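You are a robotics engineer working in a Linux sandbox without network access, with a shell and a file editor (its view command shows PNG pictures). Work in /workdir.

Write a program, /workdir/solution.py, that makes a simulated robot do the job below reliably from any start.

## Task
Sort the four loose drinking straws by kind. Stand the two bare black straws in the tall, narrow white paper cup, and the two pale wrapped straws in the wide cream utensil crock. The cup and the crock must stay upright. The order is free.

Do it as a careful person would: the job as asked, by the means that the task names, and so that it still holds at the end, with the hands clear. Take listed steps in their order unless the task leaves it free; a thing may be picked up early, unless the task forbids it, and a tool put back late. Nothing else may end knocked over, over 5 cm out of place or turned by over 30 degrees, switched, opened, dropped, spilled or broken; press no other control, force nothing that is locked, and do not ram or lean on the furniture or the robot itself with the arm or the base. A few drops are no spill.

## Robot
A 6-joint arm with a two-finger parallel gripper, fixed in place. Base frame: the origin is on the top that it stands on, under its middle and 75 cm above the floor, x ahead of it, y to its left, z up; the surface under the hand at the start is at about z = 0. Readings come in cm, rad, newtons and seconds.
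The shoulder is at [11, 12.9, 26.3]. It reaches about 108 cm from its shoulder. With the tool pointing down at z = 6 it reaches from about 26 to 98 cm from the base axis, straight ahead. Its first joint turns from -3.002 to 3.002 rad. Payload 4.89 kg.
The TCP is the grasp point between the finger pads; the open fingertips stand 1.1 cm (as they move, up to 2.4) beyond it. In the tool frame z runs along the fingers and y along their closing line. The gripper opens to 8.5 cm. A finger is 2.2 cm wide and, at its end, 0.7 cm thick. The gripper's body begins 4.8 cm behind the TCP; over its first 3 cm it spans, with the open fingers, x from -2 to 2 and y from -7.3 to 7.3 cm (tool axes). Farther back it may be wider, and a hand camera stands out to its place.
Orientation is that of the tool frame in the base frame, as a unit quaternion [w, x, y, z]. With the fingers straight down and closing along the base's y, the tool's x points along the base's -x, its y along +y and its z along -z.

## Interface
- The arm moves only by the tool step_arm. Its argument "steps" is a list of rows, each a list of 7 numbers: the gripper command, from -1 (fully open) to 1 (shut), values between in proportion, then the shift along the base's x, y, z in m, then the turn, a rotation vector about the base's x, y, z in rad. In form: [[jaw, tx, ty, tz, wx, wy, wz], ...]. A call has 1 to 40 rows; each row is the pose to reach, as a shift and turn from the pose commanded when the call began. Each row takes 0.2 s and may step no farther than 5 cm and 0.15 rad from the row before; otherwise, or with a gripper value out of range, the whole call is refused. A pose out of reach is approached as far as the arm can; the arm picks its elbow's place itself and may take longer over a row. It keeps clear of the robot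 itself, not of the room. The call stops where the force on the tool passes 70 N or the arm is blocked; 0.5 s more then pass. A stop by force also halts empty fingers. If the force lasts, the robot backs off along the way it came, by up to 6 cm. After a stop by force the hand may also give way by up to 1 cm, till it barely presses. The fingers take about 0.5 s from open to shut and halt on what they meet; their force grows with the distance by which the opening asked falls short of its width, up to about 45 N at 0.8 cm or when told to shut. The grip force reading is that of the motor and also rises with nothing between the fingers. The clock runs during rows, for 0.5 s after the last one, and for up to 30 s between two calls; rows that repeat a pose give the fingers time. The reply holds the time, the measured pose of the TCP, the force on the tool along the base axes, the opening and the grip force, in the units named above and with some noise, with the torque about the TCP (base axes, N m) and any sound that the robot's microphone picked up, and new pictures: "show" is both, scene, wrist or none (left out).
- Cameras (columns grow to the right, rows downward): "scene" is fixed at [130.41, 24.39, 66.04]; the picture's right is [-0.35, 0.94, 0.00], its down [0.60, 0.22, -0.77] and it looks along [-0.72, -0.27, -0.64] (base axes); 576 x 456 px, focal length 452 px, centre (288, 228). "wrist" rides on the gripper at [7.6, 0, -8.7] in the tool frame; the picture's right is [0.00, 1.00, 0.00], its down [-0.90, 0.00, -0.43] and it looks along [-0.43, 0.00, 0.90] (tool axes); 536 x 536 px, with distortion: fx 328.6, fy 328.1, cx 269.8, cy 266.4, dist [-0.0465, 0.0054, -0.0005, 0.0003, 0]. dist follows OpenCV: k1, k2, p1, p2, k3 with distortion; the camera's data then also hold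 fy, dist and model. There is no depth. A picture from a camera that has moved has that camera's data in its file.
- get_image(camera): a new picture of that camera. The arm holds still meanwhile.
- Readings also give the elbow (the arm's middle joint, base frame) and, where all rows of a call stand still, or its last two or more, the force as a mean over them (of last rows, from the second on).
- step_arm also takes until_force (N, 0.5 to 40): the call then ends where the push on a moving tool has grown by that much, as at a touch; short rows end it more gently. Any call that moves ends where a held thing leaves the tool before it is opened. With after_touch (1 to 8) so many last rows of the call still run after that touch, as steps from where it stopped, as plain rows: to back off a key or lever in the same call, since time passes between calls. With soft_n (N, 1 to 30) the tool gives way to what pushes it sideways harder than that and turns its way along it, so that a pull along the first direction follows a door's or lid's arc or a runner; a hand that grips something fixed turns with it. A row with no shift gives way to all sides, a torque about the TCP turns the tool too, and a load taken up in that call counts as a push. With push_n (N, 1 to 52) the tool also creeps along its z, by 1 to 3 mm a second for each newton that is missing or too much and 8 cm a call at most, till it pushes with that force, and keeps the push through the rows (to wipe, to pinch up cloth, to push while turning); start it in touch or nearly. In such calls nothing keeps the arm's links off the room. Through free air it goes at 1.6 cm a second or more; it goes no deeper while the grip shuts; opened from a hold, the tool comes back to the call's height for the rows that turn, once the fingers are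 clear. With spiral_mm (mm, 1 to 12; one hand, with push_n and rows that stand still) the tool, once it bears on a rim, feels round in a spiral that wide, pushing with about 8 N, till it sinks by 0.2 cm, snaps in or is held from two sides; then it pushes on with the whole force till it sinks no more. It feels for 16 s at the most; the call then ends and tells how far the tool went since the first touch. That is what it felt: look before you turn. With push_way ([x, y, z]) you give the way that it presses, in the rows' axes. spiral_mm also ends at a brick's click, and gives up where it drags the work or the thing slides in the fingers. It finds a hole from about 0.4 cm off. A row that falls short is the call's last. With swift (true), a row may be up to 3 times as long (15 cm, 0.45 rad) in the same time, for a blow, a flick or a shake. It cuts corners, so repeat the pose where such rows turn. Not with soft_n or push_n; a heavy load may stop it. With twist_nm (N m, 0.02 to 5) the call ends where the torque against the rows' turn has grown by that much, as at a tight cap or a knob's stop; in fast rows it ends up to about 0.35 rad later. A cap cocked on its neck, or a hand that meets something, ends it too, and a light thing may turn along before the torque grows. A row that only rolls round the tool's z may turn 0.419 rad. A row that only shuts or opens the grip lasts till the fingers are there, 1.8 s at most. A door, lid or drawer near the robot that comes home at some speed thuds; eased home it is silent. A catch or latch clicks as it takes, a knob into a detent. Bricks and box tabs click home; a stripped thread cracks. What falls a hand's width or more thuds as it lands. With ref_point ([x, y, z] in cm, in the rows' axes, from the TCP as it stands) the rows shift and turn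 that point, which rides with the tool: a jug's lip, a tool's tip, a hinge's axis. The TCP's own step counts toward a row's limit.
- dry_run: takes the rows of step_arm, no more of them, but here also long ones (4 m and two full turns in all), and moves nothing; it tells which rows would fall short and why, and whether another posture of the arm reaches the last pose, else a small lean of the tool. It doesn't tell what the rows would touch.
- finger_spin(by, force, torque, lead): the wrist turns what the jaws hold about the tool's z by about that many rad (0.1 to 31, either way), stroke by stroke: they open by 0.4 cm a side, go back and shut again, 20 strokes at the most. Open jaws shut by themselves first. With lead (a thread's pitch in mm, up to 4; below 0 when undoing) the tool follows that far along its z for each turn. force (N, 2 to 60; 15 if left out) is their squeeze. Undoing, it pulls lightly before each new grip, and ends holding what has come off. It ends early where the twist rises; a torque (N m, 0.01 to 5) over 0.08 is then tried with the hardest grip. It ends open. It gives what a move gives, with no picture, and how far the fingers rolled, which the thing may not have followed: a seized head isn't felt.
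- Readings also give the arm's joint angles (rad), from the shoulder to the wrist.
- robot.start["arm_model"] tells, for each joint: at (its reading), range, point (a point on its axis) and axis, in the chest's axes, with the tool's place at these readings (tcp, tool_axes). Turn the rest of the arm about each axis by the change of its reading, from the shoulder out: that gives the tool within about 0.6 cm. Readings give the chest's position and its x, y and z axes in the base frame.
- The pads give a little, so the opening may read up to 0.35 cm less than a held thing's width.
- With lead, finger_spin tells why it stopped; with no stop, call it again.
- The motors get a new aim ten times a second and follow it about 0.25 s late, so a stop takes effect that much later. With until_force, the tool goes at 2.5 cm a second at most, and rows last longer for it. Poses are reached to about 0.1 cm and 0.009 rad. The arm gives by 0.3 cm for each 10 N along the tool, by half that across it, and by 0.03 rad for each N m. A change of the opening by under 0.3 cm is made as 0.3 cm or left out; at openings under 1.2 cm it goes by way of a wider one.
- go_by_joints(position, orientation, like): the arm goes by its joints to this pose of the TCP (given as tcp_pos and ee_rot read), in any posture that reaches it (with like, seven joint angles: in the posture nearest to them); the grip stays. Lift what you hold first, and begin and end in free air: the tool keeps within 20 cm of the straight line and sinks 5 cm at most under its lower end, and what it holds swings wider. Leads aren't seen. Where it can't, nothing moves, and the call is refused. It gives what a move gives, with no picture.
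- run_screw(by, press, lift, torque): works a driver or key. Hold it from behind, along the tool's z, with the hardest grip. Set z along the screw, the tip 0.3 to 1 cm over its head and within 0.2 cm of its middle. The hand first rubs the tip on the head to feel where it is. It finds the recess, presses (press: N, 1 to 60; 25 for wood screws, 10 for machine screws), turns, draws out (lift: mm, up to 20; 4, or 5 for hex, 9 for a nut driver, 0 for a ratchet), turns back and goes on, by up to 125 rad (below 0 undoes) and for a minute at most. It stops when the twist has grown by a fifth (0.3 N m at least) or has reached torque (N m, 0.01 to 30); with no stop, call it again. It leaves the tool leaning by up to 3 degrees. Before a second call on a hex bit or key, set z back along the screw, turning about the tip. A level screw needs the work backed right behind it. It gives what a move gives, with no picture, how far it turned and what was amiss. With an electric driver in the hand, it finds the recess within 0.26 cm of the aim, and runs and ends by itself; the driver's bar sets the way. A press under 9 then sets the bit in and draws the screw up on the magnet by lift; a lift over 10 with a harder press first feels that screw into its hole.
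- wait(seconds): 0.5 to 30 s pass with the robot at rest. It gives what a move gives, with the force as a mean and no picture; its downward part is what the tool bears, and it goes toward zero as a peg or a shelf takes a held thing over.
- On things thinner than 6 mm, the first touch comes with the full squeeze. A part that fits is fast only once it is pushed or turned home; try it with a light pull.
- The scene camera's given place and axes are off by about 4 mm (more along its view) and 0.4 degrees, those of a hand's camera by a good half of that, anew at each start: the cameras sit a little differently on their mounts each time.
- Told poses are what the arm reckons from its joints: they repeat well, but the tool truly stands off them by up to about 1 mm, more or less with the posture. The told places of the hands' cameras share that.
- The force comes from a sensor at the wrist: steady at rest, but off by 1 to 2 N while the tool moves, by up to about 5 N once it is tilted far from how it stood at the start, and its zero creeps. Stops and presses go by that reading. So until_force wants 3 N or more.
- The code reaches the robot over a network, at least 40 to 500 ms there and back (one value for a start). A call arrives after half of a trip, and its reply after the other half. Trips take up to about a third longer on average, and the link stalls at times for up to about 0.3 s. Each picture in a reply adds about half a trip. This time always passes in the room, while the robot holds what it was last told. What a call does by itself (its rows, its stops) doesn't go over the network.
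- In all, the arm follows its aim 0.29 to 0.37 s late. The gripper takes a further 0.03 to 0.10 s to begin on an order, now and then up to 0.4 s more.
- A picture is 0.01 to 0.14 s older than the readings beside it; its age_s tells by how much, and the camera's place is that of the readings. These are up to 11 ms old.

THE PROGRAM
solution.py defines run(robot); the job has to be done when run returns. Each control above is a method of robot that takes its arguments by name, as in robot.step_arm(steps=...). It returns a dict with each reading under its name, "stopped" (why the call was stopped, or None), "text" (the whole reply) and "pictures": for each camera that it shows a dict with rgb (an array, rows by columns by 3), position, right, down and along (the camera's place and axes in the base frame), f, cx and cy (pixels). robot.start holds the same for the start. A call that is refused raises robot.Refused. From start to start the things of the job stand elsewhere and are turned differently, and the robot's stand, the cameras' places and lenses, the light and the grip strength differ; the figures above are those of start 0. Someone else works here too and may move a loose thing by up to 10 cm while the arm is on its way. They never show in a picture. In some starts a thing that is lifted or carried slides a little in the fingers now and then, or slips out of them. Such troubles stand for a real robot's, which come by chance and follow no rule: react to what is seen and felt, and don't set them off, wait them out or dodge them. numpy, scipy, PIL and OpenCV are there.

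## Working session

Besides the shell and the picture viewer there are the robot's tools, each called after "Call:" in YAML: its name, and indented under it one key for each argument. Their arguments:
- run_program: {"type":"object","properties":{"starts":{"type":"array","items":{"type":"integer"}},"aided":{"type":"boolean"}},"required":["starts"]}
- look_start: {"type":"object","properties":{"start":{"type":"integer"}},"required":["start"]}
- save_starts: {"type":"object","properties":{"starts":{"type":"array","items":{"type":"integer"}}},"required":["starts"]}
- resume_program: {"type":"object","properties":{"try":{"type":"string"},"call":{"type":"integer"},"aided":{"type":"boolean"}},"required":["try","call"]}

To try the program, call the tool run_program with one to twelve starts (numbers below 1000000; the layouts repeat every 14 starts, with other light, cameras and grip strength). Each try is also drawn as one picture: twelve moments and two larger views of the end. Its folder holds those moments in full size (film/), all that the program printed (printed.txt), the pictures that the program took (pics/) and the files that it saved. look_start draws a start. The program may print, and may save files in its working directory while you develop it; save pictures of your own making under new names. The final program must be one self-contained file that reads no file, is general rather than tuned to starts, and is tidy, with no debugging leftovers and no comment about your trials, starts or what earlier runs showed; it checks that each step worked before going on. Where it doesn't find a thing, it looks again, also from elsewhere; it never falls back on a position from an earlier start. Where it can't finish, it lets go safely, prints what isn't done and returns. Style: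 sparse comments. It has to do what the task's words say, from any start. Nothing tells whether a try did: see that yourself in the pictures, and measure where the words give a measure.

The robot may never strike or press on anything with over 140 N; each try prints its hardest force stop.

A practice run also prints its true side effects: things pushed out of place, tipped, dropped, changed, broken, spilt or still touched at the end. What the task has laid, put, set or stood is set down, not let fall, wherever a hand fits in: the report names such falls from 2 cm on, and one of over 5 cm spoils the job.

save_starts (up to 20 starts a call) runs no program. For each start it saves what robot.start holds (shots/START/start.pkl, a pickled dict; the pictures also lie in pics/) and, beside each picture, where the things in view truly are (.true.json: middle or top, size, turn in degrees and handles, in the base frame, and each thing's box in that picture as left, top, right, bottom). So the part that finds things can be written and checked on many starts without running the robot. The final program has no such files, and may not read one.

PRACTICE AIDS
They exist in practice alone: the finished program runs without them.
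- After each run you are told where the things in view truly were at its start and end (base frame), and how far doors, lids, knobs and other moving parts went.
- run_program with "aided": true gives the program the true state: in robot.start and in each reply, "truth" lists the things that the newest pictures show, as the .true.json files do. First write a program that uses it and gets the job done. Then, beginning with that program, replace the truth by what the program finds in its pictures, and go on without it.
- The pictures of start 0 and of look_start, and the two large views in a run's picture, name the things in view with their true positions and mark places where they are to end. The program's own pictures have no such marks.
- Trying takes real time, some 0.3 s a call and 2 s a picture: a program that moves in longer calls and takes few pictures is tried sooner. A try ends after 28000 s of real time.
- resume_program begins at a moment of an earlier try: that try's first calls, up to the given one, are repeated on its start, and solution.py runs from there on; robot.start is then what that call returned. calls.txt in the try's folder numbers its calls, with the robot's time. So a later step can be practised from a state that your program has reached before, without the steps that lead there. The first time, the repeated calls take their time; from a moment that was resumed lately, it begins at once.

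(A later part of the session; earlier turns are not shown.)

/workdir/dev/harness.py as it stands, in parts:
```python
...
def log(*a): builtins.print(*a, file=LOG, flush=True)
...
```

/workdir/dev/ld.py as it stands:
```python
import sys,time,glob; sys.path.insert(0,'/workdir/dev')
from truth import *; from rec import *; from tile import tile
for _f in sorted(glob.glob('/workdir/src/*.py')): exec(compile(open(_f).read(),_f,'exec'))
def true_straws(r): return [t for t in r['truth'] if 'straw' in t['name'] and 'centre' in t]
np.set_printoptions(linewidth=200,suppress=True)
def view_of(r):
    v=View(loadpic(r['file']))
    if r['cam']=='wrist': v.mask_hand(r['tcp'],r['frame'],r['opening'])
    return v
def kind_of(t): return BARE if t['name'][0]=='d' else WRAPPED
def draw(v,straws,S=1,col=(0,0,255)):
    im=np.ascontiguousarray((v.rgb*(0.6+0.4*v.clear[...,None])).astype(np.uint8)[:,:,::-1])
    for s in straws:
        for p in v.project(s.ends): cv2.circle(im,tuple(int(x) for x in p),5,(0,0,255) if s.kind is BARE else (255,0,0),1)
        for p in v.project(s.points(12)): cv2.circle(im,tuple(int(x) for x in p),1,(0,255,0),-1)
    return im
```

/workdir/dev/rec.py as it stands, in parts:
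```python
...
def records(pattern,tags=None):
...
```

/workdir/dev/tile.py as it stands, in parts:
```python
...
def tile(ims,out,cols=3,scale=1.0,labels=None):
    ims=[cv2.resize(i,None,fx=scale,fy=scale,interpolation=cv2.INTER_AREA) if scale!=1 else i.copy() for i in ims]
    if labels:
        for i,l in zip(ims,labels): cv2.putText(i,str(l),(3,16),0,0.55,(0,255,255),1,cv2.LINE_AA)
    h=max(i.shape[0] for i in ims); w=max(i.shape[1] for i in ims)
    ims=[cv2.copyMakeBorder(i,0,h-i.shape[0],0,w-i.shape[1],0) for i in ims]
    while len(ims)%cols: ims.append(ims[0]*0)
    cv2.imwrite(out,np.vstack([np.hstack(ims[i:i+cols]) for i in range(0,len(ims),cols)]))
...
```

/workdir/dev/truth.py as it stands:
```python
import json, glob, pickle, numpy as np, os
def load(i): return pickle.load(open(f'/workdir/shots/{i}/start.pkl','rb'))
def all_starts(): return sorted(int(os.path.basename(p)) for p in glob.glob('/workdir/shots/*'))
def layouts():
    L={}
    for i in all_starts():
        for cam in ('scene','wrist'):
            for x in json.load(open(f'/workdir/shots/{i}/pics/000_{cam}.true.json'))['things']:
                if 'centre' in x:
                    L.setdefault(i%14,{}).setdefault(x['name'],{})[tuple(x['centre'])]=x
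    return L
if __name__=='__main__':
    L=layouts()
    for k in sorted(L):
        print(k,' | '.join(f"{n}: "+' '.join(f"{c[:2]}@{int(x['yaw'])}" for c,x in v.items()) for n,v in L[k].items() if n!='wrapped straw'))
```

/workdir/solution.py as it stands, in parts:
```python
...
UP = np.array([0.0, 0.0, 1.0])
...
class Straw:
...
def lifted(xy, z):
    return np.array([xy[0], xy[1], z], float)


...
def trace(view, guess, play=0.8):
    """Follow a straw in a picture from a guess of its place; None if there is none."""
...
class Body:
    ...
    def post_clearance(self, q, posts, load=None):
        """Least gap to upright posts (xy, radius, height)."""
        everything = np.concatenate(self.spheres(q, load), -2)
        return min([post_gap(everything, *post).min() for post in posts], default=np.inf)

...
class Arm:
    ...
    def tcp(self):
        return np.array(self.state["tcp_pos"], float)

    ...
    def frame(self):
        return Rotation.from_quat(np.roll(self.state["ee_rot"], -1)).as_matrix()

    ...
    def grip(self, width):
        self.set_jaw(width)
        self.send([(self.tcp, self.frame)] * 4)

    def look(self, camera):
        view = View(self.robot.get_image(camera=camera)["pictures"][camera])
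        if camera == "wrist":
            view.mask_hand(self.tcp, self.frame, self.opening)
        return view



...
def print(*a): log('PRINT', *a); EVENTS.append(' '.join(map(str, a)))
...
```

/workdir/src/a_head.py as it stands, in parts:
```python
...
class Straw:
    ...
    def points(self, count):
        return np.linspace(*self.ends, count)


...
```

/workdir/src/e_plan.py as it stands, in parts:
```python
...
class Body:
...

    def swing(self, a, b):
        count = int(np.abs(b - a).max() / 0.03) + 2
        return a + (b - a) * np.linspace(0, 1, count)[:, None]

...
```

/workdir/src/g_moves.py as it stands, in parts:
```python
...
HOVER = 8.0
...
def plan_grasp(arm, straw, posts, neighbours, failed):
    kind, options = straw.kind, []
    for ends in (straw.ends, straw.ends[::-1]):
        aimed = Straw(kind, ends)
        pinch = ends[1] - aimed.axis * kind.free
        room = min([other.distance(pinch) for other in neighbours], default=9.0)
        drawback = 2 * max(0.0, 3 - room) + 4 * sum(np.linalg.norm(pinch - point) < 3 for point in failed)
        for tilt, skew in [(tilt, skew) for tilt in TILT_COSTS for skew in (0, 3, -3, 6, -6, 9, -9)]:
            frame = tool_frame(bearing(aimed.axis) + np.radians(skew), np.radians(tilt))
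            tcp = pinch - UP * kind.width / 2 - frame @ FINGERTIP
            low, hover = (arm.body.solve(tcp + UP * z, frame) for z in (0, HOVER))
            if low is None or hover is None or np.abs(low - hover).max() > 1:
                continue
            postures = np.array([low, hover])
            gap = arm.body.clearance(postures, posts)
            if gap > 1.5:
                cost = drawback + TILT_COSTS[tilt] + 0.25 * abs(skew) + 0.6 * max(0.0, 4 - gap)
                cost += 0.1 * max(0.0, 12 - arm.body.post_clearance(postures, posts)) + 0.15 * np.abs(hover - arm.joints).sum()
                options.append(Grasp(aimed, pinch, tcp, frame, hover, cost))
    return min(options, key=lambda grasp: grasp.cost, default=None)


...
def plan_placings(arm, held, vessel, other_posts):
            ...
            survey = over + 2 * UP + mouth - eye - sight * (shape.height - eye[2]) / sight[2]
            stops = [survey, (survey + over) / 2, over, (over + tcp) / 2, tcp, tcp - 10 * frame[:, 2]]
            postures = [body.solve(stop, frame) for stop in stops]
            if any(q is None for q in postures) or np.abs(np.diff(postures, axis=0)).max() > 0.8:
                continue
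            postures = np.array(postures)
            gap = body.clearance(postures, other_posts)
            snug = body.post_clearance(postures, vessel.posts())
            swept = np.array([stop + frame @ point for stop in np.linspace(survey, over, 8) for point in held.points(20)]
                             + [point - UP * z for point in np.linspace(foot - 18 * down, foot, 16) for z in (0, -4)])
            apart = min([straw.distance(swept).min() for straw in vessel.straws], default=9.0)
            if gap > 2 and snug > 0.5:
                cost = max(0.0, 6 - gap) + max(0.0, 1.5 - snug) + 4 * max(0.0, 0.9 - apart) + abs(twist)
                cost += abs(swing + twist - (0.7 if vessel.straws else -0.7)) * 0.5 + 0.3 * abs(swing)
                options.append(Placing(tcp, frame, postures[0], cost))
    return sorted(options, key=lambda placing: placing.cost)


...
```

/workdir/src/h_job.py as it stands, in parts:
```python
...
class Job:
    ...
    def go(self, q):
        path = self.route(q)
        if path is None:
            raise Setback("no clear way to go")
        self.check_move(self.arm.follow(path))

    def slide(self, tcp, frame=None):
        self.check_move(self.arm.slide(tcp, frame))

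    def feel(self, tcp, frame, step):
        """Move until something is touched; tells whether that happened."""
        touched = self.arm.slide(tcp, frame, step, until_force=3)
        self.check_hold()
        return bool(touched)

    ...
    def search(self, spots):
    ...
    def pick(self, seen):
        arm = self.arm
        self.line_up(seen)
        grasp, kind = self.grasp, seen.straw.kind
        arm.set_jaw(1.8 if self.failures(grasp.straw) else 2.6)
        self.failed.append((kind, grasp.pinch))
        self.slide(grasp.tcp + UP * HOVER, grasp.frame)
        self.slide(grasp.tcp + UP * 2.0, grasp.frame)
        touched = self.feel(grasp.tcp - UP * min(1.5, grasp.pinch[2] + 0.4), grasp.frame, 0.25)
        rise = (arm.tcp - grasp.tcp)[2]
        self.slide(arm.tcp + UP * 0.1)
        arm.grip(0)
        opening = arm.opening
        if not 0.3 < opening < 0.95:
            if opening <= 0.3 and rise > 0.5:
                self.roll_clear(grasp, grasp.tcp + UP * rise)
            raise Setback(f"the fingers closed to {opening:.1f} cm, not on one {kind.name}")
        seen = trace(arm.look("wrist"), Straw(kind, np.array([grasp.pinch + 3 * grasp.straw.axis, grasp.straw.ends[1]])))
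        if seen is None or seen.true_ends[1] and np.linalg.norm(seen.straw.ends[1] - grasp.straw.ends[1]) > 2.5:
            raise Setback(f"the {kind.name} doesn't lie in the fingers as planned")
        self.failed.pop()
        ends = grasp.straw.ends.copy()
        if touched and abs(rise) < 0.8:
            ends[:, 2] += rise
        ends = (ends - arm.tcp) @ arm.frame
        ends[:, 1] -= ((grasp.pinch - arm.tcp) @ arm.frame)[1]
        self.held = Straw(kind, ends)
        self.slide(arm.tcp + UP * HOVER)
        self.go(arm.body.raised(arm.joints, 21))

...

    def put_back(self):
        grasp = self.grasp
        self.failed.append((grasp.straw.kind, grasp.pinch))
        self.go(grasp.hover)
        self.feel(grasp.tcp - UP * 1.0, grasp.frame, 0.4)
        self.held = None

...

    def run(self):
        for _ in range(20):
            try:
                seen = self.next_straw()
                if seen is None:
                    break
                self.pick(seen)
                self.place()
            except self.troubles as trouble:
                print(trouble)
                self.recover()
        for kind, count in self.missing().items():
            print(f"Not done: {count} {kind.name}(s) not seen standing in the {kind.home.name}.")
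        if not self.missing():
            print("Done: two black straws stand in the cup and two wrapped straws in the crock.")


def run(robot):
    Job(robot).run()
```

Call:
run_program:
  starts: [112,113,122,124,1005,2010,30017,45678,123456,500003,777777,999998]

```text
start 112: the program ran to its end; ended at 233 s after 110 calls; force stops 0; side effects: none; picture: runs/023_start112/film.png
truly, at the start (base frame, cm): drinking straw middle [56.3, -5.0, 0.9], turned 90.0 degrees; paper cup top [39.2, 6.3, 0.6], turned 135.0 degrees; drinking straw middle [70.3, -5.0, 0.9], turned 90.0 degrees; wrapped straw middle [63.3, -5.0, 0.9], turned 90.0 degrees; wrapped straw middle [77.3, -5.0, 0.9], turned 90.0 degrees; paper cup middle [39.2, 6.3, 7.3], turned 135.0 degrees; bamboo tray middle [66.8, -4.0, 0.8], turned 0.0 degrees
truly, at the end (base frame, cm): drinking straw middle [39.2, 3.3, 10.9], turned 90.0 degrees; paper cup top [39.2, 6.3, 0.6], turned 135.0 degrees; drinking straw middle [40.3, 9.0, 10.9], turned -109.0 degrees; wrapped straw middle [99.6, -6.0, 12.3], turned 143.0 degrees; wrapped straw middle [99.7, -0.5, 12.3], turned -141.0 degrees; paper cup middle [39.2, 6.3, 7.3], turned 135.0 degrees
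DONE

start 113: the program ran to its end; ended at 244 s after 116 calls; force stops 0; side effects: none; picture: runs/023_start113/film.png
truly, at the start (base frame, cm): drinking straw middle [75.0, 1.1, 0.9], turned 180.0 degrees; paper cup top [71.0, -13.5, 0.6], turned -80.0 degrees; drinking straw middle [75.0, 15.1, 0.9], turned 180.0 degrees; wrapped straw middle [75.0, 8.1, 0.9], turned 180.0 degrees; wrapped straw middle [75.0, 22.1, 0.9], turned 180.0 degrees; paper cup middle [71.0, -13.5, 7.3], turned -80.0 degrees; bamboo tray middle [74.0, 11.6, 0.8], turned 90.0 degrees
truly, at the end (base frame, cm): drinking straw middle [73.6, -12.0, 10.9], turned 34.0 degrees; paper cup top [71.0, -13.5, 0.6], turned -80.0 degrees; drinking straw middle [72.9, -15.9, 10.9], turned -70.0 degrees; wrapped straw middle [65.9, 53.7, 12.4], turned 12.0 degrees; wrapped straw middle [63.4, 57.3, 12.4], turned 65.0 degrees; paper cup middle [71.0, -13.5, 7.3], turned -80.0 degrees
DONE

start 122: the program ran to its end; ended at 221 s after 111 calls; force stops 0; side effects: none; picture: runs/023_start122/film.png
truly, at the start (base frame, cm): drinking straw middle [50.0, -47.5, 0.9], turned 180.0 degrees; drinking straw middle [50.0, -33.5, 0.9], turned 180.0 degrees; wrapped straw middle [50.0, -40.5, 0.9], turned 180.0 degrees; wrapped straw middle [50.0, -26.5, 0.9], turned 180.0 degrees; bamboo tray middle [49.0, -37.0, 0.8], turned 90.0 degrees; utensil crock middle [46.1, -5.4, 8.0], turned 139.0 degrees
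truly, at the end (base frame, cm): drinking straw middle [33.9, -84.4, 10.9], turned 164.0 degrees; paper cup top [31.1, -82.8, 0.6], turned -53.0 degrees; drinking straw middle [30.1, -85.7, 10.9], turned 72.0 degrees; paper cup middle [31.1, -82.8, 7.3], turned -53.0 degrees
DONE

start 124: the program ran to its end; ended at 236 s after 111 calls; force stops 0; side effects: none; picture: runs/023_start124/film.png
truly, at the start (base frame, cm): drinking straw middle [45.0, -45.6, 0.9], turned -180.0 degrees; paper cup top [39.5, -78.6, 0.6], turned -47.0 degrees; drinking straw middle [45.0, -31.6, 0.9], turned -180.0 degrees; wrapped straw middle [45.0, -38.6, 0.9], turned -180.0 degrees; crock top [55.1, 5.9, 1.0], turned -46.0 degrees; wrapped straw middle [45.0, -24.6, 0.9], turned -180.0 degrees; paper cup middle [39.5, -78.6, 7.3], turned -47.0 degrees; bamboo tray middle [44.0, -35.1, 0.8], turned 90.0 degrees
truly, at the end (base frame, cm): drinking straw middle [38.7, -81.5, 10.9], turned 70.0 degrees; paper cup top [39.5, -78.6, 0.6], turned -47.0 degrees; drinking straw middle [42.2, -79.8, 10.9], turned 152.0 degrees; wrapped straw middle [57.6, 9.5, 12.4], turned -124.0 degrees; crock top [55.1, 5.9, 1.0], turned -46.0 degrees; wrapped straw middle [58.8, 3.6, 12.4], turned 145.0 degrees; paper cup middle [39.5, -78.6, 7.3], turned -47.0 degrees
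DONE

start 1005: the program ran to its end; ended at 244 s after 110 calls; force stops 0; side effects: none; picture: runs/023_start1005/film.png
truly, at the start (base frame, cm): drinking straw middle [56.0, -5.0, 0.9], turned 90.0 degrees; drinking straw middle [70.0, -5.0, 0.9], turned 90.0 degrees; wrapped straw middle [63.0, -5.0, 0.9], turned 90.0 degrees; wrapped straw middle [77.0, -5.0, 0.9], turned 90.0 degrees; paper cup middle [37.0, -11.1, 7.3], turned -67.0 degrees; bamboo tray middle [66.5, -4.0, 0.8], turned 0.0 degrees
truly, at the end (base frame, cm): drinking straw middle [36.2, -13.9, 10.9], turned 74.0 degrees; paper cup top [37.0, -11.1, 0.6], turned -67.0 degrees; drinking straw middle [38.8, -8.8, 10.9], turned -125.0 degrees; wrapped straw middle [107.5, 11.4, 12.3], turned -118.0 degrees; wrapped straw middle [107.6, 3.8, 12.4], turned 118.0 degrees; paper cup middle [37.0, -11.1, 7.3], turned -67.0 degrees
DONE

start 2010: the program ran to its end; ended at 244 s after 118 calls; force stops 0; side effects: none; picture: runs/023_start2010/film.png
truly, at the start (base frame, cm): drinking straw middle [69.4, 15.5, 0.9], turned 180.0 degrees; drinking straw middle [69.4, 29.5, 0.9], turned 180.0 degrees; wrapped straw middle [69.4, 22.5, 0.9], turned -180.0 degrees; wrapped straw middle [69.4, 36.5, 0.9], turned -180.0 degrees; utensil crock middle [59.4, 62.8, 8.0], turned -18.0 degrees; bamboo tray middle [68.4, 26.0, 0.8], turned 90.0 degrees
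truly, at the end (base frame, cm): drinking straw middle [64.4, -8.5, 10.8], turned 0.0 degrees; paper cup top [61.6, -9.3, 0.6], turned -156.0 degrees; drinking straw middle [63.6, -11.5, 10.9], turned -48.0 degrees; wrapped straw middle [56.2, 65.7, 12.4], turned 145.0 degrees; wrapped straw middle [63.7, 63.4, 12.4], turned 7.0 degrees; paper cup middle [61.6, -9.3, 7.3], turned -156.0 degrees
tip unseen | DONE

start 30017: the program ran to its end; ended at 291 s after 125 calls; force stops 0; side effects: none; picture: runs/023_start30017/film.png
truly, at the start (base frame, cm): drinking straw middle [75.0, 1.1, 0.9], turned 180.0 degrees; paper cup top [71.0, -13.5, 0.6], turned -80.0 degrees; drinking straw middle [75.0, 15.1, 0.9], turned 180.0 degrees; wrapped straw middle [75.0, 8.1, 0.9], turned 180.0 degrees; wrapped straw middle [75.0, 22.1, 0.9], turned 180.0 degrees; utensil crock middle [61.6, 53.3, 8.0], turned 169.0 degrees
truly, at the end (base frame, cm): drinking straw middle [73.5, -12.0, 10.9], turned 28.0 degrees; paper cup top [71.0, -13.5, 0.6], turned -80.0 degrees; drinking straw middle [69.6, -15.5, 10.5], turned -146.0 degrees; wrapped straw middle [61.5, 57.6, 12.3], turned 97.0 degrees; wrapped straw middle [65.9, 53.8, 12.4], turned 9.0 degrees; paper cup middle [71.0, -13.5, 7.3], turned -80.0 degrees
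DONE

start 45678: the program ran to its end; ended at 226 s after 113 calls; force stops 0; side effects: none; picture: runs/023_start45678/film.png
truly, at the start (base frame, cm): drinking straw middle [50.0, -47.5, 0.9], turned -180.0 degrees; drinking straw middle [50.0, -33.5, 0.9], turned -180.0 degrees; wrapped straw middle [50.0, -40.5, 0.9], turned -180.0 degrees; crock top [46.1, -5.4, 1.0], turned 139.0 degrees; wrapped straw middle [50.0, -26.5, 0.9], turned -180.0 degrees; utensil crock middle [46.1, -5.4, 8.0], turned 139.0 degrees; bamboo tray middle [49.0, -37.0, 0.8], turned 90.0 degrees
truly, at the end (base frame, cm): drinking straw middle [29.7, -85.3, 10.8], turned 64.0 degrees; paper cup top [31.1, -82.8, 0.6], turned -53.0 degrees; drinking straw middle [32.6, -85.4, 10.9], turned 123.0 degrees; wrapped straw middle [48.9, -8.6, 12.4], turned 136.0 degrees; wrapped straw middle [50.4, -4.6, 12.3], turned -171.0 degrees; paper cup middle [31.1, -82.8, 7.3], turned -53.0 degrees
tip unseen | DONE

start 123456: the program ran to its end; ended at 214 s after 109 calls; force stops 0; side effects: none; picture: runs/023_start123456/film.png
truly, at the start (base frame, cm): drinking straw middle [50.0, -34.8, 0.9], turned 180.0 degrees; paper cup top [39.1, -73.2, 0.6], turned -67.0 degrees; drinking straw middle [50.0, -20.8, 0.9], turned 180.0 degrees; wrapped straw middle [50.0, -27.8, 0.9], turned 180.0 degrees; wrapped straw middle [50.0, -13.8, 0.9], turned 180.0 degrees; bamboo tray middle [49.0, -24.3, 0.8], turned 90.0 degrees; utensil crock middle [51.1, 6.9, 8.0], turned 70.0 degrees
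truly, at the end (base frame, cm): drinking straw middle [38.4, -76.1, 10.9], turned 75.0 degrees; paper cup top [39.1, -73.2, 0.6], turned -67.0 degrees; drinking straw middle [41.9, -74.5, 10.9], turned 154.0 degrees; wrapped straw middle [53.8, 10.3, 12.4], turned -118.0 degrees; wrapped straw middle [55.5, 6.4, 12.4], turned 175.0 degrees; paper cup middle [39.1, -73.2, 7.3], turned -67.0 degrees
DONE

start 500003: the program ran to its end; ended at 248 s after 116 calls; force stops 0; side effects: none; picture: runs/023_start500003/film.png
truly, at the start (base frame, cm): drinking straw middle [75.0, -3.2, 0.9], turned 180.0 degrees; paper cup top [82.5, -20.5, 0.6], turned -28.0 degrees; drinking straw middle [75.0, 10.8, 0.9], turned 180.0 degrees; wrapped straw middle [75.0, 3.8, 0.9], turned 180.0 degrees; wrapped straw middle [75.0, 17.8, 0.9], turned 180.0 degrees; paper cup middle [82.5, -20.5, 7.3], turned -28.0 degrees
truly, at the end (base frame, cm): drinking straw middle [83.9, -23.1, 10.9], turned -56.0 degrees; paper cup top [82.5, -20.5, 0.6], turned -28.0 degrees; drinking straw middle [85.1, -19.4, 10.8], turned 39.0 degrees; wrapped straw middle [63.8, 46.6, 12.4], turned 114.0 degrees; wrapped straw middle [69.6, 42.0, 12.4], turned -14.0 degrees; paper cup middle [82.5, -20.5, 7.3], turned -28.0 degrees
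DONE

start 777777: the program ran to its end; ended at 251 s after 119 calls; force stops 0; side effects: none; picture: runs/023_start777777/film.png
truly, at the start (base frame, cm): drinking straw middle [75.0, -3.2, 0.9], turned -180.0 degrees; drinking straw middle [75.0, 10.8, 0.9], turned -180.0 degrees; wrapped straw middle [75.0, 3.8, 0.9], turned -180.0 degrees; wrapped straw middle [75.0, 17.8, 0.9], turned -180.0 degrees; bamboo tray middle [74.0, 7.3, 0.8], turned 90.0 degrees; utensil crock middle [65.3, 42.6, 8.0], turned 77.0 degrees
truly, at the end (base frame, cm): drinking straw middle [83.3, -17.7, 10.8], turned 70.0 degrees; paper cup top [82.5, -20.5, 0.6], turned -28.0 degrees; drinking straw middle [84.1, -23.0, 10.8], turned -40.0 degrees; wrapped straw middle [69.5, 42.6, 12.3], turned 2.0 degrees; wrapped straw middle [66.2, 46.9, 12.4], turned 69.0 degrees; paper cup middle [82.5, -20.5, 7.3], turned -28.0 degrees
tip unseen | DONE

start 999998: the program ran to its end; ended at 206 s after 111 calls; force stops 0; side effects: none; picture: runs/023_start999998/film.png
truly, at the start (base frame, cm): drinking straw middle [50.1, -20.6, 0.9], turned 135.0 degrees; drinking straw middle [60.0, -10.7, 0.9], turned 135.0 degrees; wrapped straw middle [55.0, -15.7, 0.9], turned 135.0 degrees; wrapped straw middle [64.9, -5.8, 0.9], turned 135.0 degrees; bamboo tray middle [56.8, -12.5, 0.8], turned 45.0 degrees; utensil crock middle [86.5, 17.7, 8.0], turned 9.0 degrees
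truly, at the end (base frame, cm): drinking straw middle [25.8, -53.2, 10.9], turned 137.0 degrees; paper cup top [23.6, -51.2, 0.6], turned -116.0 degrees; drinking straw middle [22.7, -54.0, 10.9], turned 69.0 degrees; wrapped straw middle [90.6, 15.9, 12.5], turned 157.0 degrees; wrapped straw middle [88.8, 21.4, 12.4], turned -121.0 degrees; paper cup middle [23.6, -51.2, 7.3], turned -116.0 degrees
DONE
```

```bash
cd /workdir; python - <<'E'
exec(open('/workdir/dev/ld.py').read())
import re
ims=[]
for n in (2010,45678,777777):
    d=f'023_start{n}'; R=list(records(d)); k=None
    for l in open(f'runs/{d}/log.txt'):
        m=re.search(r'look#(\d+)',l)
        if m: k=int(m[1])
        if 'tip unseen' in l: ims.append(cv2.resize(cv2.imread(R[k-1]['file'])[:220,160:380],(440,440)))
R=list(records('023_start122'))
for r in R[-2:]: ims.append(cv2.resize(cv2.imread(r['file']),(440,440)))
tile(ims,'dev/t.png',3,1.0,['']*5)
E
```

```text
(no output)
```

View /workdir/dev/t.png

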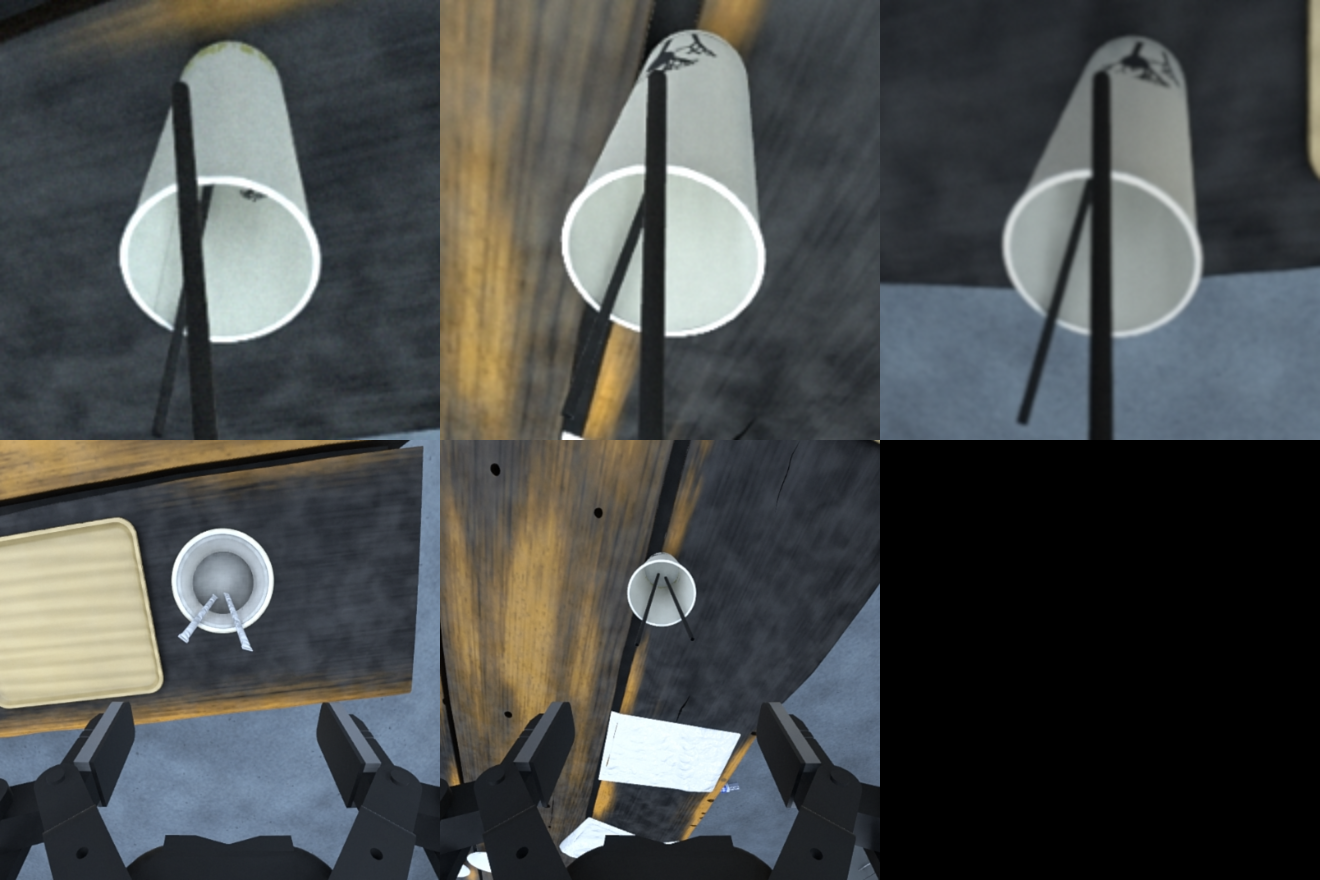

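```bash
cd /workdir; python - <<'E'
p='src/h_job.py'; s=open(p).read()
old=s[s.index("    def put_back(self):"):s.index("    def run(self):")]
new='''    def put_down(self, go_back):
        arm, grasp = self.arm, self.grasp
        self.failed.append((grasp.straw.kind, grasp.pinch))
        if go_back:
            if 10 < arm.tcp[2] < 36:
                self.slide(lifted(arm.tcp, 38))
            self.go(grasp.hover)
        self.feel(lifted(arm.tcp, grasp.tcp[2] - 1.0), arm.frame, 0.4)
        self.held = None

    def recover(self):
        """Lay down what is held, if possible where it came from, and take the hand up and away."""
        for go_back in (True, True, False):
            try:
                if self.held is not None:
                    self.put_down(go_back)
                self.arm.grip(3.2)
                self.arm.slide(self.arm.tcp + UP * HOVER)
                return
            except self.troubles as trouble:
                print(trouble)

'''
s=s.replace(old,new)
s=s.replace('''        seen = trace(arm.look("wrist"), Straw(kind, np.array([grasp.pinch + 3 * grasp.straw.axis, grasp.straw.ends[1]])))
        if seen is None or seen.true_ends[1] and np.linalg.norm(seen.straw.ends[1] - grasp.straw.ends[1]) > 2.5:
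''','''        tip = grasp.straw.ends[1]
        seen = trace(arm.look("wrist"), Straw(kind, np.array([grasp.pinch + 3 * grasp.straw.axis, tip])))
        if seen is None or seen.true_ends[1] and np.linalg.norm(seen.straw.ends[1] - tip) > 2.5:
''')
open(p,'w').write(s)
p='src/g_moves.py'; s=open(p).read()
s=s.replace('''                cost += 0.1 * max(0.0, 12 - arm.body.post_clearance(postures, posts)) + 0.15 * np.abs(hover - arm.joints).sum()
''','''                cost += 0.1 * max(0.0, 12 - arm.body.post_clearance(postures, posts))
                cost += 0.15 * np.abs(hover - arm.joints).sum()
''')
open(p,'w').write(s)
E
cat src/*.py > solution.py; wc -l solution.py; awk 'length>120{print FILENAME": "FNR": "length}' solution.py; python -m pyflakes solution.py 2>&1 | head; python -m pycodestyle --max-line-length=120 solution.py 2>&1 | head; grep -n "#" solution.py; grep -n -E "open\(|pickle|truth|import " solution.py
python - <<'E'
import ast,re,collections
src=open('/workdir/solution.py').read(); t=ast.parse(src)
words=collections.Counter(re.findall(r'\w+',src))
names=[n.name for n in ast.walk(t) if isinstance(n,(ast.FunctionDef,ast.ClassDef))]+[n.id for n in ast.walk(t) if isinstance(n,ast.Name) and isinstance(n.ctx,ast.Store)]+[n.attr for n in ast.walk(t) if isinstance(n,ast.Attribute) and isinstance(n.ctx,ast.Store)]
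print('used once:',sorted({n for n in names if words[n]<2}))
for f in ast.walk(t):
    if isinstance(f,ast.FunctionDef):
        st={n.id for n in ast.walk(f) if isinstance(n,ast.Name) and isinstance(n.ctx,ast.Store)}|{a.arg for a in f.args.args}
        ld={n.id for n in ast.walk(f) if isinstance(n,ast.Name) and isinstance(n.ctx,ast.Load)}
        if st-ld-{'_'}: print(f.name,st-ld-{'_'})
print(re.findall(r'\n{4,}',src))
E
```

```text
1268 solution.py
solution.py: 890: 121
python3.13: No module named pyflakes
python3.13: No module named pycodestyle
120:# ---------------------------------------------------------------- pictures
206:# ---------------------------------------------------------------- finding the vessels
231:            # Against a white ground only the rim's inner edge shows.
296:# ---------------------------------------------------------------- finding the straws
323:    # On a dark top a black straw shows only by the glint along its back.
448:    # The shadow beside a wrapped straw can pass for a black one, so wrapped ones come first.
510:    # A black straw shows against the cup's wall, a wrapped one by its tint and where it stands out over the rim.
530:# ---------------------------------------------------------------- arm geometry and paths
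716:# ---------------------------------------------------------------- driving the arm
799:# ---------------------------------------------------------------- choosing how to look, grasp and place
907:# ---------------------------------------------------------------- the job
932:    # Moving
974:    # Vessels
1033:    # Loose straws
1079:    # Picking up
1156:    # Standing
1203:        # A light cup that overhangs a crack tips if its floor is pressed, so stop just short of it.
1226:    # Putting things right
6:from dataclasses import dataclass, field
8:import cv2
9:import numpy as np
10:from scipy import optimize
11:from scipy.spatial.transform import Rotation
used once: []
swing {'self'}
['\n\n\n\n']
```

```bash
cd /workdir; sed -n 890p solution.py; grep -n -B4 -A1 "^# ------.* \(arm geometry\|the job\|pictures\)" solution.py | head -30; python - <<'E'
p='/workdir/src/g_moves.py'; s=open(p).read()
old=s[s.index("            swept = np.array("):s.index("            apart = min(")]
new='''            swept = np.vstack([stop + held.points(20) @ frame.T for stop in np.linspace(survey, over, 8)]
                              + [np.linspace(foot - 18 * down, foot, 16) + UP * z for z in (0, 4)])
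'''
s=s.replace(old,new); open(p,'w').write(s)
p='/workdir/src/e_plan.py'; s=open(p).read()
s=s.replace("    def swing(self, a, b):","    @staticmethod\n    def swing(a, b):"); open(p,'w').write(s)
import glob,re
for p in glob.glob('/workdir/src/*.py'):
    s=open(p).read(); s=s.rstrip('\n')+'\n'
    if not p.endswith('a_head.py'): s='\n\n'+s.lstrip('\n')
    open(p,'w').write(re.sub(r'\n{4,}','\n\n\n',s))
E
cat src/*.py > solution.py; awk 'length>120' solution.py; python -c "
import re;s=open('/workdir/solution.py').read();print(re.findall(r'\n{4,}',s));exec(s)"; python dev/t15.py | cut -c1-120 | head -4; md5sum solution.py
```

```text
            swept = np.array([stop + frame @ point for stop in np.linspace(survey, over, 8) for point in held.points(20)]
116-    ticks = np.arange(-reach, reach + step / 2, step)
117-    return np.stack(np.meshgrid(ticks, ticks), -1).reshape(-1, 2)
118-
119-
120:# ---------------------------------------------------------------- pictures
121-
--
526-        found.append(Straw(kind, feet[best] + np.outer([0, kind.length], axes[best]), float(score[best])))
527-        evidence *= np.abs((points - feet[best]) @ normals[best]) > kind.width
528-    return found
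529-
530:# ---------------------------------------------------------------- arm geometry and paths
531-
--
903-             for angle in np.linspace(-1.4, 1.4, count)]
904-    return sorted(spots, key=lambda spot: np.linalg.norm(spot[:2] - near[:2]))
905-
906-
907:# ---------------------------------------------------------------- the job
908-
[]
0 1.0/0.5 0.2/1.0 0.3/1.3 1.2/1.9 1.5/1.9 1.7/1.8 1.3/1.3 0.8/0.5 0.2/1.0 | 0.2/0.8 1.9/2.0 0.8/0.8 0.2/0.8 0.2/0.8 0.2/
1 0.2/0.8 0.2/0.8 0.2/0.8 0.2/0.8 0.2/0.8 0.2/0.8 0.2/0.8 0.2/0.8 0.2/0.8 | 0.2/0.8 0.2/0.8 0.2/0.8 0.2/0.8 0.2/0.8 0.2/
2 0.2/0.8 0.2/0.8 0.2/0.8 0.2/1.0 0.5/0.8 0.2/1.1 0.2/0.8 0.2/0.8 0.2/0.8 | 0.2/0.9 0.2/0.8 0.2/0.8 0.2/0.8 0.2/0.9 0.5/
3 0.2/1.6 0.2/0.8 0.2/1.6 0.2/1.6 0.8/1.3 1.2/1.9 0.8/1.3 0.2/1.6 0.2/0.8 | 0.2/0.8 0.3/0.8 0.2/0.8 0.2/0.8 0.2/0.8 0.2/
d54f23466d09937a575941572713a04b  solution.py
```

Call:
run_program:
  starts: [2000,2001,2002,2003,2004,2005,2006,2007,2008,2009,2011,2012]

```text
start 2000: the program ran to its end; ended at 252 s after 110 calls; force stops 0; side effects: none; picture: runs/024_start2000/film.png
truly, at the start (base frame, cm): drinking straw middle [45.0, -45.6, 0.9], turned 180.0 degrees; paper cup top [39.5, -78.6, 0.6], turned -47.0 degrees; drinking straw middle [45.0, -31.6, 0.9], turned 180.0 degrees; wrapped straw middle [45.0, -38.6, 0.9], turned 180.0 degrees; wrapped straw middle [45.0, -24.6, 0.9], turned 180.0 degrees; bamboo tray middle [44.0, -35.1, 0.8], turned 90.0 degrees
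truly, at the end (base frame, cm): drinking straw middle [38.6, -81.4, 10.9], turned 71.0 degrees; paper cup top [39.5, -78.6, 0.6], turned -47.0 degrees; drinking straw middle [42.1, -80.1, 10.9], turned 154.0 degrees; wrapped straw middle [57.8, 9.2, 12.4], turned -122.0 degrees; wrapped straw middle [58.6, 3.5, 12.4], turned 147.0 degrees; paper cup middle [39.5, -78.6, 7.3], turned -47.0 degrees
Done: two black straws stand in the cup and two wrapped straws in the crock.

start 2001: the program ran to its end; ended at 228 s after 120 calls; force stops 0; side effects: none; picture: runs/024_start2001/film.png
truly, at the start (base frame, cm): drinking straw middle [53.5, -44.5, 0.9], turned 180.0 degrees; paper cup top [38.3, -74.1, 0.6], turned 120.0 degrees; drinking straw middle [53.5, -30.5, 0.9], turned 180.0 degrees; wrapped straw middle [53.5, -37.5, 0.9], turned 180.0 degrees; wrapped straw middle [53.5, -23.5, 0.9], turned 180.0 degrees; paper cup middle [38.3, -74.1, 7.3], turned 120.0 degrees
truly, at the end (base frame, cm): drinking straw middle [40.4, -76.2, 10.9], turned 132.0 degrees; paper cup top [38.3, -74.1, 0.6], turned 120.0 degrees; drinking straw middle [37.5, -77.0, 10.9], turned 72.0 degrees; paper cup middle [38.3, -74.1, 7.3], turned 120.0 degrees
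Done: two black straws stand in the cup and two wrapped straws in the crock.

start 2002: the program ran to its end; ended at 249 s after 110 calls; force stops 0; side effects: none; picture: runs/024_start2002/film.png
truly, at the start (base frame, cm): drinking straw middle [56.3, -5.0, 0.9], turned 90.0 degrees; drinking straw middle [70.3, -5.0, 0.9], turned 90.0 degrees; wrapped straw middle [63.3, -5.0, 0.9], turned 90.0 degrees; wrapped straw middle [77.3, -5.0, 0.9], turned 90.0 degrees; paper cup middle [39.2, 6.3, 7.3], turned 135.0 degrees; bamboo tray middle [66.8, -4.0, 0.8], turned 0.0 degrees
truly, at the end (base frame, cm): drinking straw middle [40.1, 9.2, 10.9], turned -110.0 degrees; paper cup top [39.2, 6.3, 0.6], turned 135.0 degrees; drinking straw middle [39.3, 3.4, 10.9], turned 93.0 degrees; wrapped straw middle [99.7, -0.5, 12.4], turned -144.0 degrees; wrapped straw middle [99.7, -5.9, 12.4], turned 147.0 degrees; paper cup middle [39.2, 6.3, 7.3], turned 135.0 degrees
Done: two black straws stand in the cup and two wrapped straws in the crock.

start 2003: the program ran to its end; ended at 266 s after 119 calls; force stops 0; side effects: none; picture: runs/024_start2003/film.png
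truly, at the start (base frame, cm): drinking straw middle [75.0, 1.1, 0.9], turned 180.0 degrees; paper cup top [71.0, -13.5, 0.6], turned -80.0 degrees; drinking straw middle [75.0, 15.1, 0.9], turned 180.0 degrees; wrapped straw middle [75.0, 8.1, 0.9], turned 180.0 degrees; wrapped straw middle [75.0, 22.1, 0.9], turned 180.0 degrees; bamboo tray middle [74.0, 11.6, 0.8], turned 90.0 degrees; utensil crock middle [61.6, 53.3, 8.0], turned 169.0 degrees
truly, at the end (base frame, cm): drinking straw middle [72.8, -16.0, 10.9], turned -54.0 degrees; paper cup top [71.0, -13.5, 0.6], turned -80.0 degrees; drinking straw middle [74.0, -13.1, 10.9], turned 2.0 degrees; wrapped straw middle [64.9, 56.1, 12.4], turned 41.0 degrees; wrapped straw middle [62.1, 57.6, 12.4], turned 87.0 degrees; paper cup middle [71.0, -13.5, 7.3], turned -80.0 degrees
Done: two black straws stand in the cup and two wrapped straws in the crock.

start 2004: the program ran to its end; ended at 226 s after 110 calls; force stops 0; side effects: none; picture: runs/024_start2004/film.png
truly, at the start (base frame, cm): drinking straw middle [60.9, -14.5, 0.9], turned 180.0 degrees; paper cup top [43.3, -29.1, 0.6], turned 70.0 degrees; drinking straw middle [60.9, -0.5, 0.9], turned 180.0 degrees; wrapped straw middle [60.9, -7.5, 0.9], turned 180.0 degrees; wrapped straw middle [60.9, 6.5, 0.9], turned 180.0 degrees; paper cup middle [43.3, -29.1, 7.3], turned 70.0 degrees; bamboo tray middle [59.9, -4.0, 0.8], turned 90.0 degrees
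truly, at the end (base frame, cm): drinking straw middle [44.0, -32.0, 10.9], turned 98.0 degrees; paper cup top [43.3, -29.1, 0.6], turned 70.0 degrees; drinking straw middle [46.3, -28.9, 10.9], turned -176.0 degrees; wrapped straw middle [37.9, 49.0, 12.3], turned -49.0 degrees; wrapped straw middle [45.2, 46.4, 12.4], turned -174.0 degrees; paper cup middle [43.3, -29.1, 7.3], turned 70.0 degrees
Done: two black straws stand in the cup and two wrapped straws in the crock.

start 2005: the program ran to its end; ended at 555 s after 271 calls; force stops 0; side effects: none; picture: runs/024_start2005/film.png
truly, at the start (base frame, cm): drinking straw middle [45.2, -25.5, 0.9], turned 135.0 degrees; paper cup top [17.9, -55.8, 0.6], turned 75.0 degrees; drinking straw middle [55.1, -15.6, 0.9], turned 135.0 degrees; wrapped straw middle [50.1, -20.6, 0.9], turned 135.0 degrees; wrapped straw middle [60.0, -10.7, 0.9], turned 135.0 degrees; bamboo tray middle [51.9, -17.4, 0.8], turned 45.0 degrees
truly, at the end (base frame, cm): drinking straw middle [19.5, -58.4, 10.9], turned 125.0 degrees; paper cup top [17.9, -55.8, 0.6], turned 75.0 degrees; drinking straw middle [16.4, -58.3, 10.9], turned 61.0 degrees; wrapped straw middle [94.1, 2.0, 12.4], turned 139.0 degrees; wrapped straw middle [94.1, 7.7, 12.4], turned -142.0 degrees; paper cup middle [17.9, -55.8, 7.3], turned 75.0 degrees
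the black straw isn't where it was
the fingers closed to 0.0 cm, not on one black straw
the black straw isn't where it was
the black straw isn't where it was
the fingers closed to 0.0 cm, not on one black straw
Done: two black straws stand in the cup and two wrapped straws in the crock.

start 2006: the program ran to its end; ended at 212 s after 109 calls; force stops 0; side effects: none; picture: runs/024_start2006/film.png
truly, at the start (base frame, cm): drinking straw middle [50.0, -34.8, 0.9], turned -180.0 degrees; drinking straw middle [50.0, -20.8, 0.9], turned -180.0 degrees; wrapped straw middle [50.0, -27.8, 0.9], turned -180.0 degrees; wrapped straw middle [50.0, -13.8, 0.9], turned -180.0 degrees; utensil crock middle [51.1, 6.9, 8.0], turned 70.0 degrees; bamboo tray middle [49.0, -24.3, 0.8], turned 90.0 degrees
truly, at the end (base frame, cm): drinking straw middle [41.2, -75.4, 10.9], turned 133.0 degrees; paper cup top [39.1, -73.2, 0.6], turned -67.0 degrees; drinking straw middle [38.3, -76.0, 10.9], turned 73.0 degrees; paper cup middle [39.1, -73.2, 7.3], turned -67.0 degrees
Done: two black straws stand in the cup and two wrapped straws in the crock.

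start 2007: the program ran to its end; ended at 241 s after 116 calls; force stops 0; side effects: none; picture: runs/024_start2007/film.png
truly, at the start (base frame, cm): drinking straw middle [75.0, -2.0, 0.9], turned -180.0 degrees; paper cup top [74.2, -35.4, 0.6], turned 2.0 degrees; drinking straw middle [75.0, 12.0, 0.9], turned -180.0 degrees; wrapped straw middle [75.0, 5.0, 0.9], turned -180.0 degrees; wrapped straw middle [75.0, 19.0, 0.9], turned -180.0 degrees; paper cup middle [74.2, -35.4, 7.3], turned 2.0 degrees
truly, at the end (base frame, cm): drinking straw middle [77.1, -34.7, 10.9], turned 21.0 degrees; paper cup top [74.2, -35.4, 0.6], turned 2.0 degrees; drinking straw middle [75.0, -38.4, 10.9], turned -46.0 degrees; wrapped straw middle [76.0, 35.8, 12.4], turned -7.0 degrees; wrapped straw middle [73.3, 40.5, 12.4], turned 52.0 degrees; paper cup middle [74.2, -35.4, 7.3], turned 2.0 degrees
Done: two black straws stand in the cup and two wrapped straws in the crock.

start 2008: the program ran to its end; ended at 241 s after 111 calls; force stops 0; side effects: none; picture: runs/024_start2008/film.png
truly, at the start (base frame, cm): drinking straw middle [50.1, -20.6, 0.9], turned 135.0 degrees; paper cup top [23.6, -51.2, 0.6], turned -116.0 degrees; drinking straw middle [60.0, -10.7, 0.9], turned 135.0 degrees; wrapped straw middle [55.0, -15.7, 0.9], turned 135.0 degrees; wrapped straw middle [64.9, -5.8, 0.9], turned 135.0 degrees; paper cup middle [23.6, -51.2, 7.3], turned -116.0 degrees
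truly, at the end (base frame, cm): drinking straw middle [25.6, -53.5, 10.9], turned 142.0 degrees; paper cup top [23.6, -51.2, 0.6], turned -116.0 degrees; drinking straw middle [22.6, -54.1, 10.9], turned 68.0 degrees; wrapped straw middle [90.5, 15.7, 12.5], turned 155.0 degrees; wrapped straw middle [88.8, 21.4, 12.4], turned -115.0 degrees; paper cup middle [23.6, -51.2, 7.3], turned -116.0 degrees
Done: two black straws stand in the cup and two wrapped straws in the crock.

start 2009: the program ran to its end; ended at 239 s after 116 calls; force stops 0; side effects: none; picture: runs/024_start2009/film.png
truly, at the start (base frame, cm): drinking straw middle [75.0, -3.2, 0.9], turned 180.0 degrees; drinking straw middle [75.0, 10.8, 0.9], turned 180.0 degrees; wrapped straw middle [75.0, 3.8, 0.9], turned 180.0 degrees; wrapped straw middle [75.0, 17.8, 0.9], turned 180.0 degrees; utensil crock middle [65.3, 42.6, 8.0], turned 77.0 degrees; bamboo tray middle [74.0, 7.3, 0.8], turned 90.0 degrees
truly, at the end (base frame, cm): drinking straw middle [85.2, -19.2, 10.9], turned 28.0 degrees; paper cup top [82.5, -20.5, 0.6], turned -28.0 degrees; drinking straw middle [84.2, -23.1, 10.9], turned -38.0 degrees; wrapped straw middle [69.7, 42.6, 12.4], turned 5.0 degrees; wrapped straw middle [68.0, 46.1, 12.4], turned 48.0 degrees; paper cup middle [82.5, -20.5, 7.3], turned -28.0 degrees
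Done: two black straws stand in the cup and two wrapped straws in the crock.

start 2011: the program ran to its end; ended at 264 s after 112 calls; force stops 0; side effects: none; picture: runs/024_start2011/film.png
truly, at the start (base frame, cm): drinking straw middle [50.0, -19.7, 0.9], turned 180.0 degrees; paper cup top [44.6, -36.6, 0.6], turned -147.0 degrees; drinking straw middle [50.0, -5.7, 0.9], turned 180.0 degrees; wrapped straw middle [50.0, -12.7, 0.9], turned 180.0 degrees; wrapped straw middle [50.0, 1.3, 0.9], turned 180.0 degrees; bamboo tray middle [49.0, -9.2, 0.8], turned 90.0 degrees; paper cup middle [44.6, -36.6, 7.3], turned -147.0 degrees
truly, at the end (base frame, cm): drinking straw middle [44.9, -39.5, 10.9], turned 95.0 degrees; paper cup top [44.6, -36.6, 0.6], turned -147.0 degrees; drinking straw middle [47.6, -36.4, 10.9], turned -178.0 degrees; wrapped straw middle [40.0, 46.5, 12.4], turned -33.0 degrees; wrapped straw middle [47.9, 44.9, 12.4], turned -172.0 degrees; paper cup middle [44.6, -36.6, 7.3], turned -147.0 degrees
Done: two black straws stand in the cup and two wrapped straws in the crock.

start 2012: the program ran to its end; ended at 252 s after 111 calls; force stops 0; side effects: none; picture: runs/024_start2012/film.png
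truly, at the start (base frame, cm): drinking straw middle [50.0, -47.5, 0.9], turned -180.0 degrees; paper cup top [31.1, -82.8, 0.6], turned -53.0 degrees; drinking straw middle [50.0, -33.5, 0.9], turned -180.0 degrees; wrapped straw middle [50.0, -40.5, 0.9], turned -180.0 degrees; wrapped straw middle [50.0, -26.5, 0.9], turned -180.0 degrees
truly, at the end (base frame, cm): drinking straw middle [33.8, -84.3, 10.9], turned 155.0 degrees; paper cup top [31.1, -82.8, 0.6], turned -53.0 degrees; drinking straw middle [30.1, -85.7, 10.9], turned 68.0 degrees; wrapped straw middle [50.4, -4.4, 12.4], turned -171.0 degrees; wrapped straw middle [49.4, -8.3, 12.4], turned 139.0 degrees; paper cup middle [31.1, -82.8, 7.3], turned -53.0 degrees
Done: two black straws stand in the cup and two wrapped straws in the crock.
```

```bash
cd /workdir; python - <<'E'
exec(open('/workdir/dev/ld.py').read())
ims=[];lab=[]
for n in (2001,2006):
    fs=sorted(glob.glob(f'runs/024_start{n}/pics/*wrist.png'))
    ims.append(cv2.imread(fs[-2])); lab.append(f'{n}')
fs=sorted(glob.glob('runs/024_start2005/pics/*wrist.png'))
print(len(fs))
for f in fs:
    p=json.load(open(f[:-4]+'.json')); print(os.path.basename(f)[:3],np.round(p['position']).astype(int),end='; ')
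tile(ims,'dev/t.png',2,0.7,lab)
E
```

```text
87
000 [44 -9 33]; 003 [79  4 50]; 008 [ 18 -55  50]; 011 [ 12 -67  50]; 014 [ 41 -55  50]; 016 [ 14 -71  50]; 019 [ 40 -60  50]; 024 [ 46 -56  22]; 029 [ 33 -59  50]; 033 [79  4 50]; 035 [ 82 -11  50]; 038 [80 19 50]; 042 [ 18 -56  50]; 045 [  7 -52  50]; 048 [ 26 -48  50]; 052 [ 40 -55  50]; 054 [ 40 -60  50]; 058 [ 32 -69  22]; 069 [ 33 -59  50]; 073 [79  4 50]; 075 [ 82 -11  50]; 078 [80 19 50]; 082 [ 18 -56  50]; 084 [  7 -52  50]; 087 [ 26 -48  50]; 090 [ 40 -55  50]; 093 [ 40 -60  50]; 097 [ 46 -56  22]; 102 [ 33 -59  50]; 105 [79  4 50]; 108 [ 82 -11  50]; 110 [80 19 50]; 114 [ 18 -56  50]; 116 [  7 -52  50]; 119 [ 26 -48  50]; 122 [ 40 -55  50]; 124 [ 40 -60  50]; 128 [ 27 -74  22]; 132 [ 32 -60  50]; 136 [79  4 50]; 138 [ 82 -11  50]; 140 [80 19 50]; 144 [ 18 -56  50]; 146 [  7 -52  50]; 148 [ 26 -48  50]; 151 [ 40 -55  50]; 153 [ 40 -60  50]; 157 [ 32 -69  22]; 167 [ 33 -59  50]; 170 [79  4 50]; 172 [ 82 -11  50]; 175 [80 19 50]; 178 [ 18 -56  50]; 180 [  7 -52  50]; 183 [ 26 -48  50]; 186 [ 40 -55  50]; 188 [ 40 -60  50]; 190 [ 12 -67  50]; 192 [ 14 -71  50]; 195 [ 32 -27  50]; 199 [ 62 -22  22]; 205 [ 62 -22  15]; 209 [ 27 -39  41]; 213 [ 22 -48  33]; 218 [ 18 -56  50]; 221 [ 52 -18  50]; 225 [ 52 -32  22]; 231 [ 52 -32  15]; 235 [ 24 -36  40]; 239 [ 23 -46  32]; 244 [ 18 -56  50]; 246 [ 52 -19  50]; 250 [ 57 -27  22]; 256 [ 57 -27  15]; 260 [75 16 43]; 264 [84 10 35]; 269 [79  4 50]; 271 [ 55 -16  50]; 275 [ 67 -17  22]; 281 [ 67 -17  15]; 285 [69  7 43]; 288 [81  8 34]; 294 [80  4 50]; 296 [ 60 -11  50]; 298 [ 33 -59  50]; 301 [79  4 50]; 305 [ 18 -56  50]; 
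```

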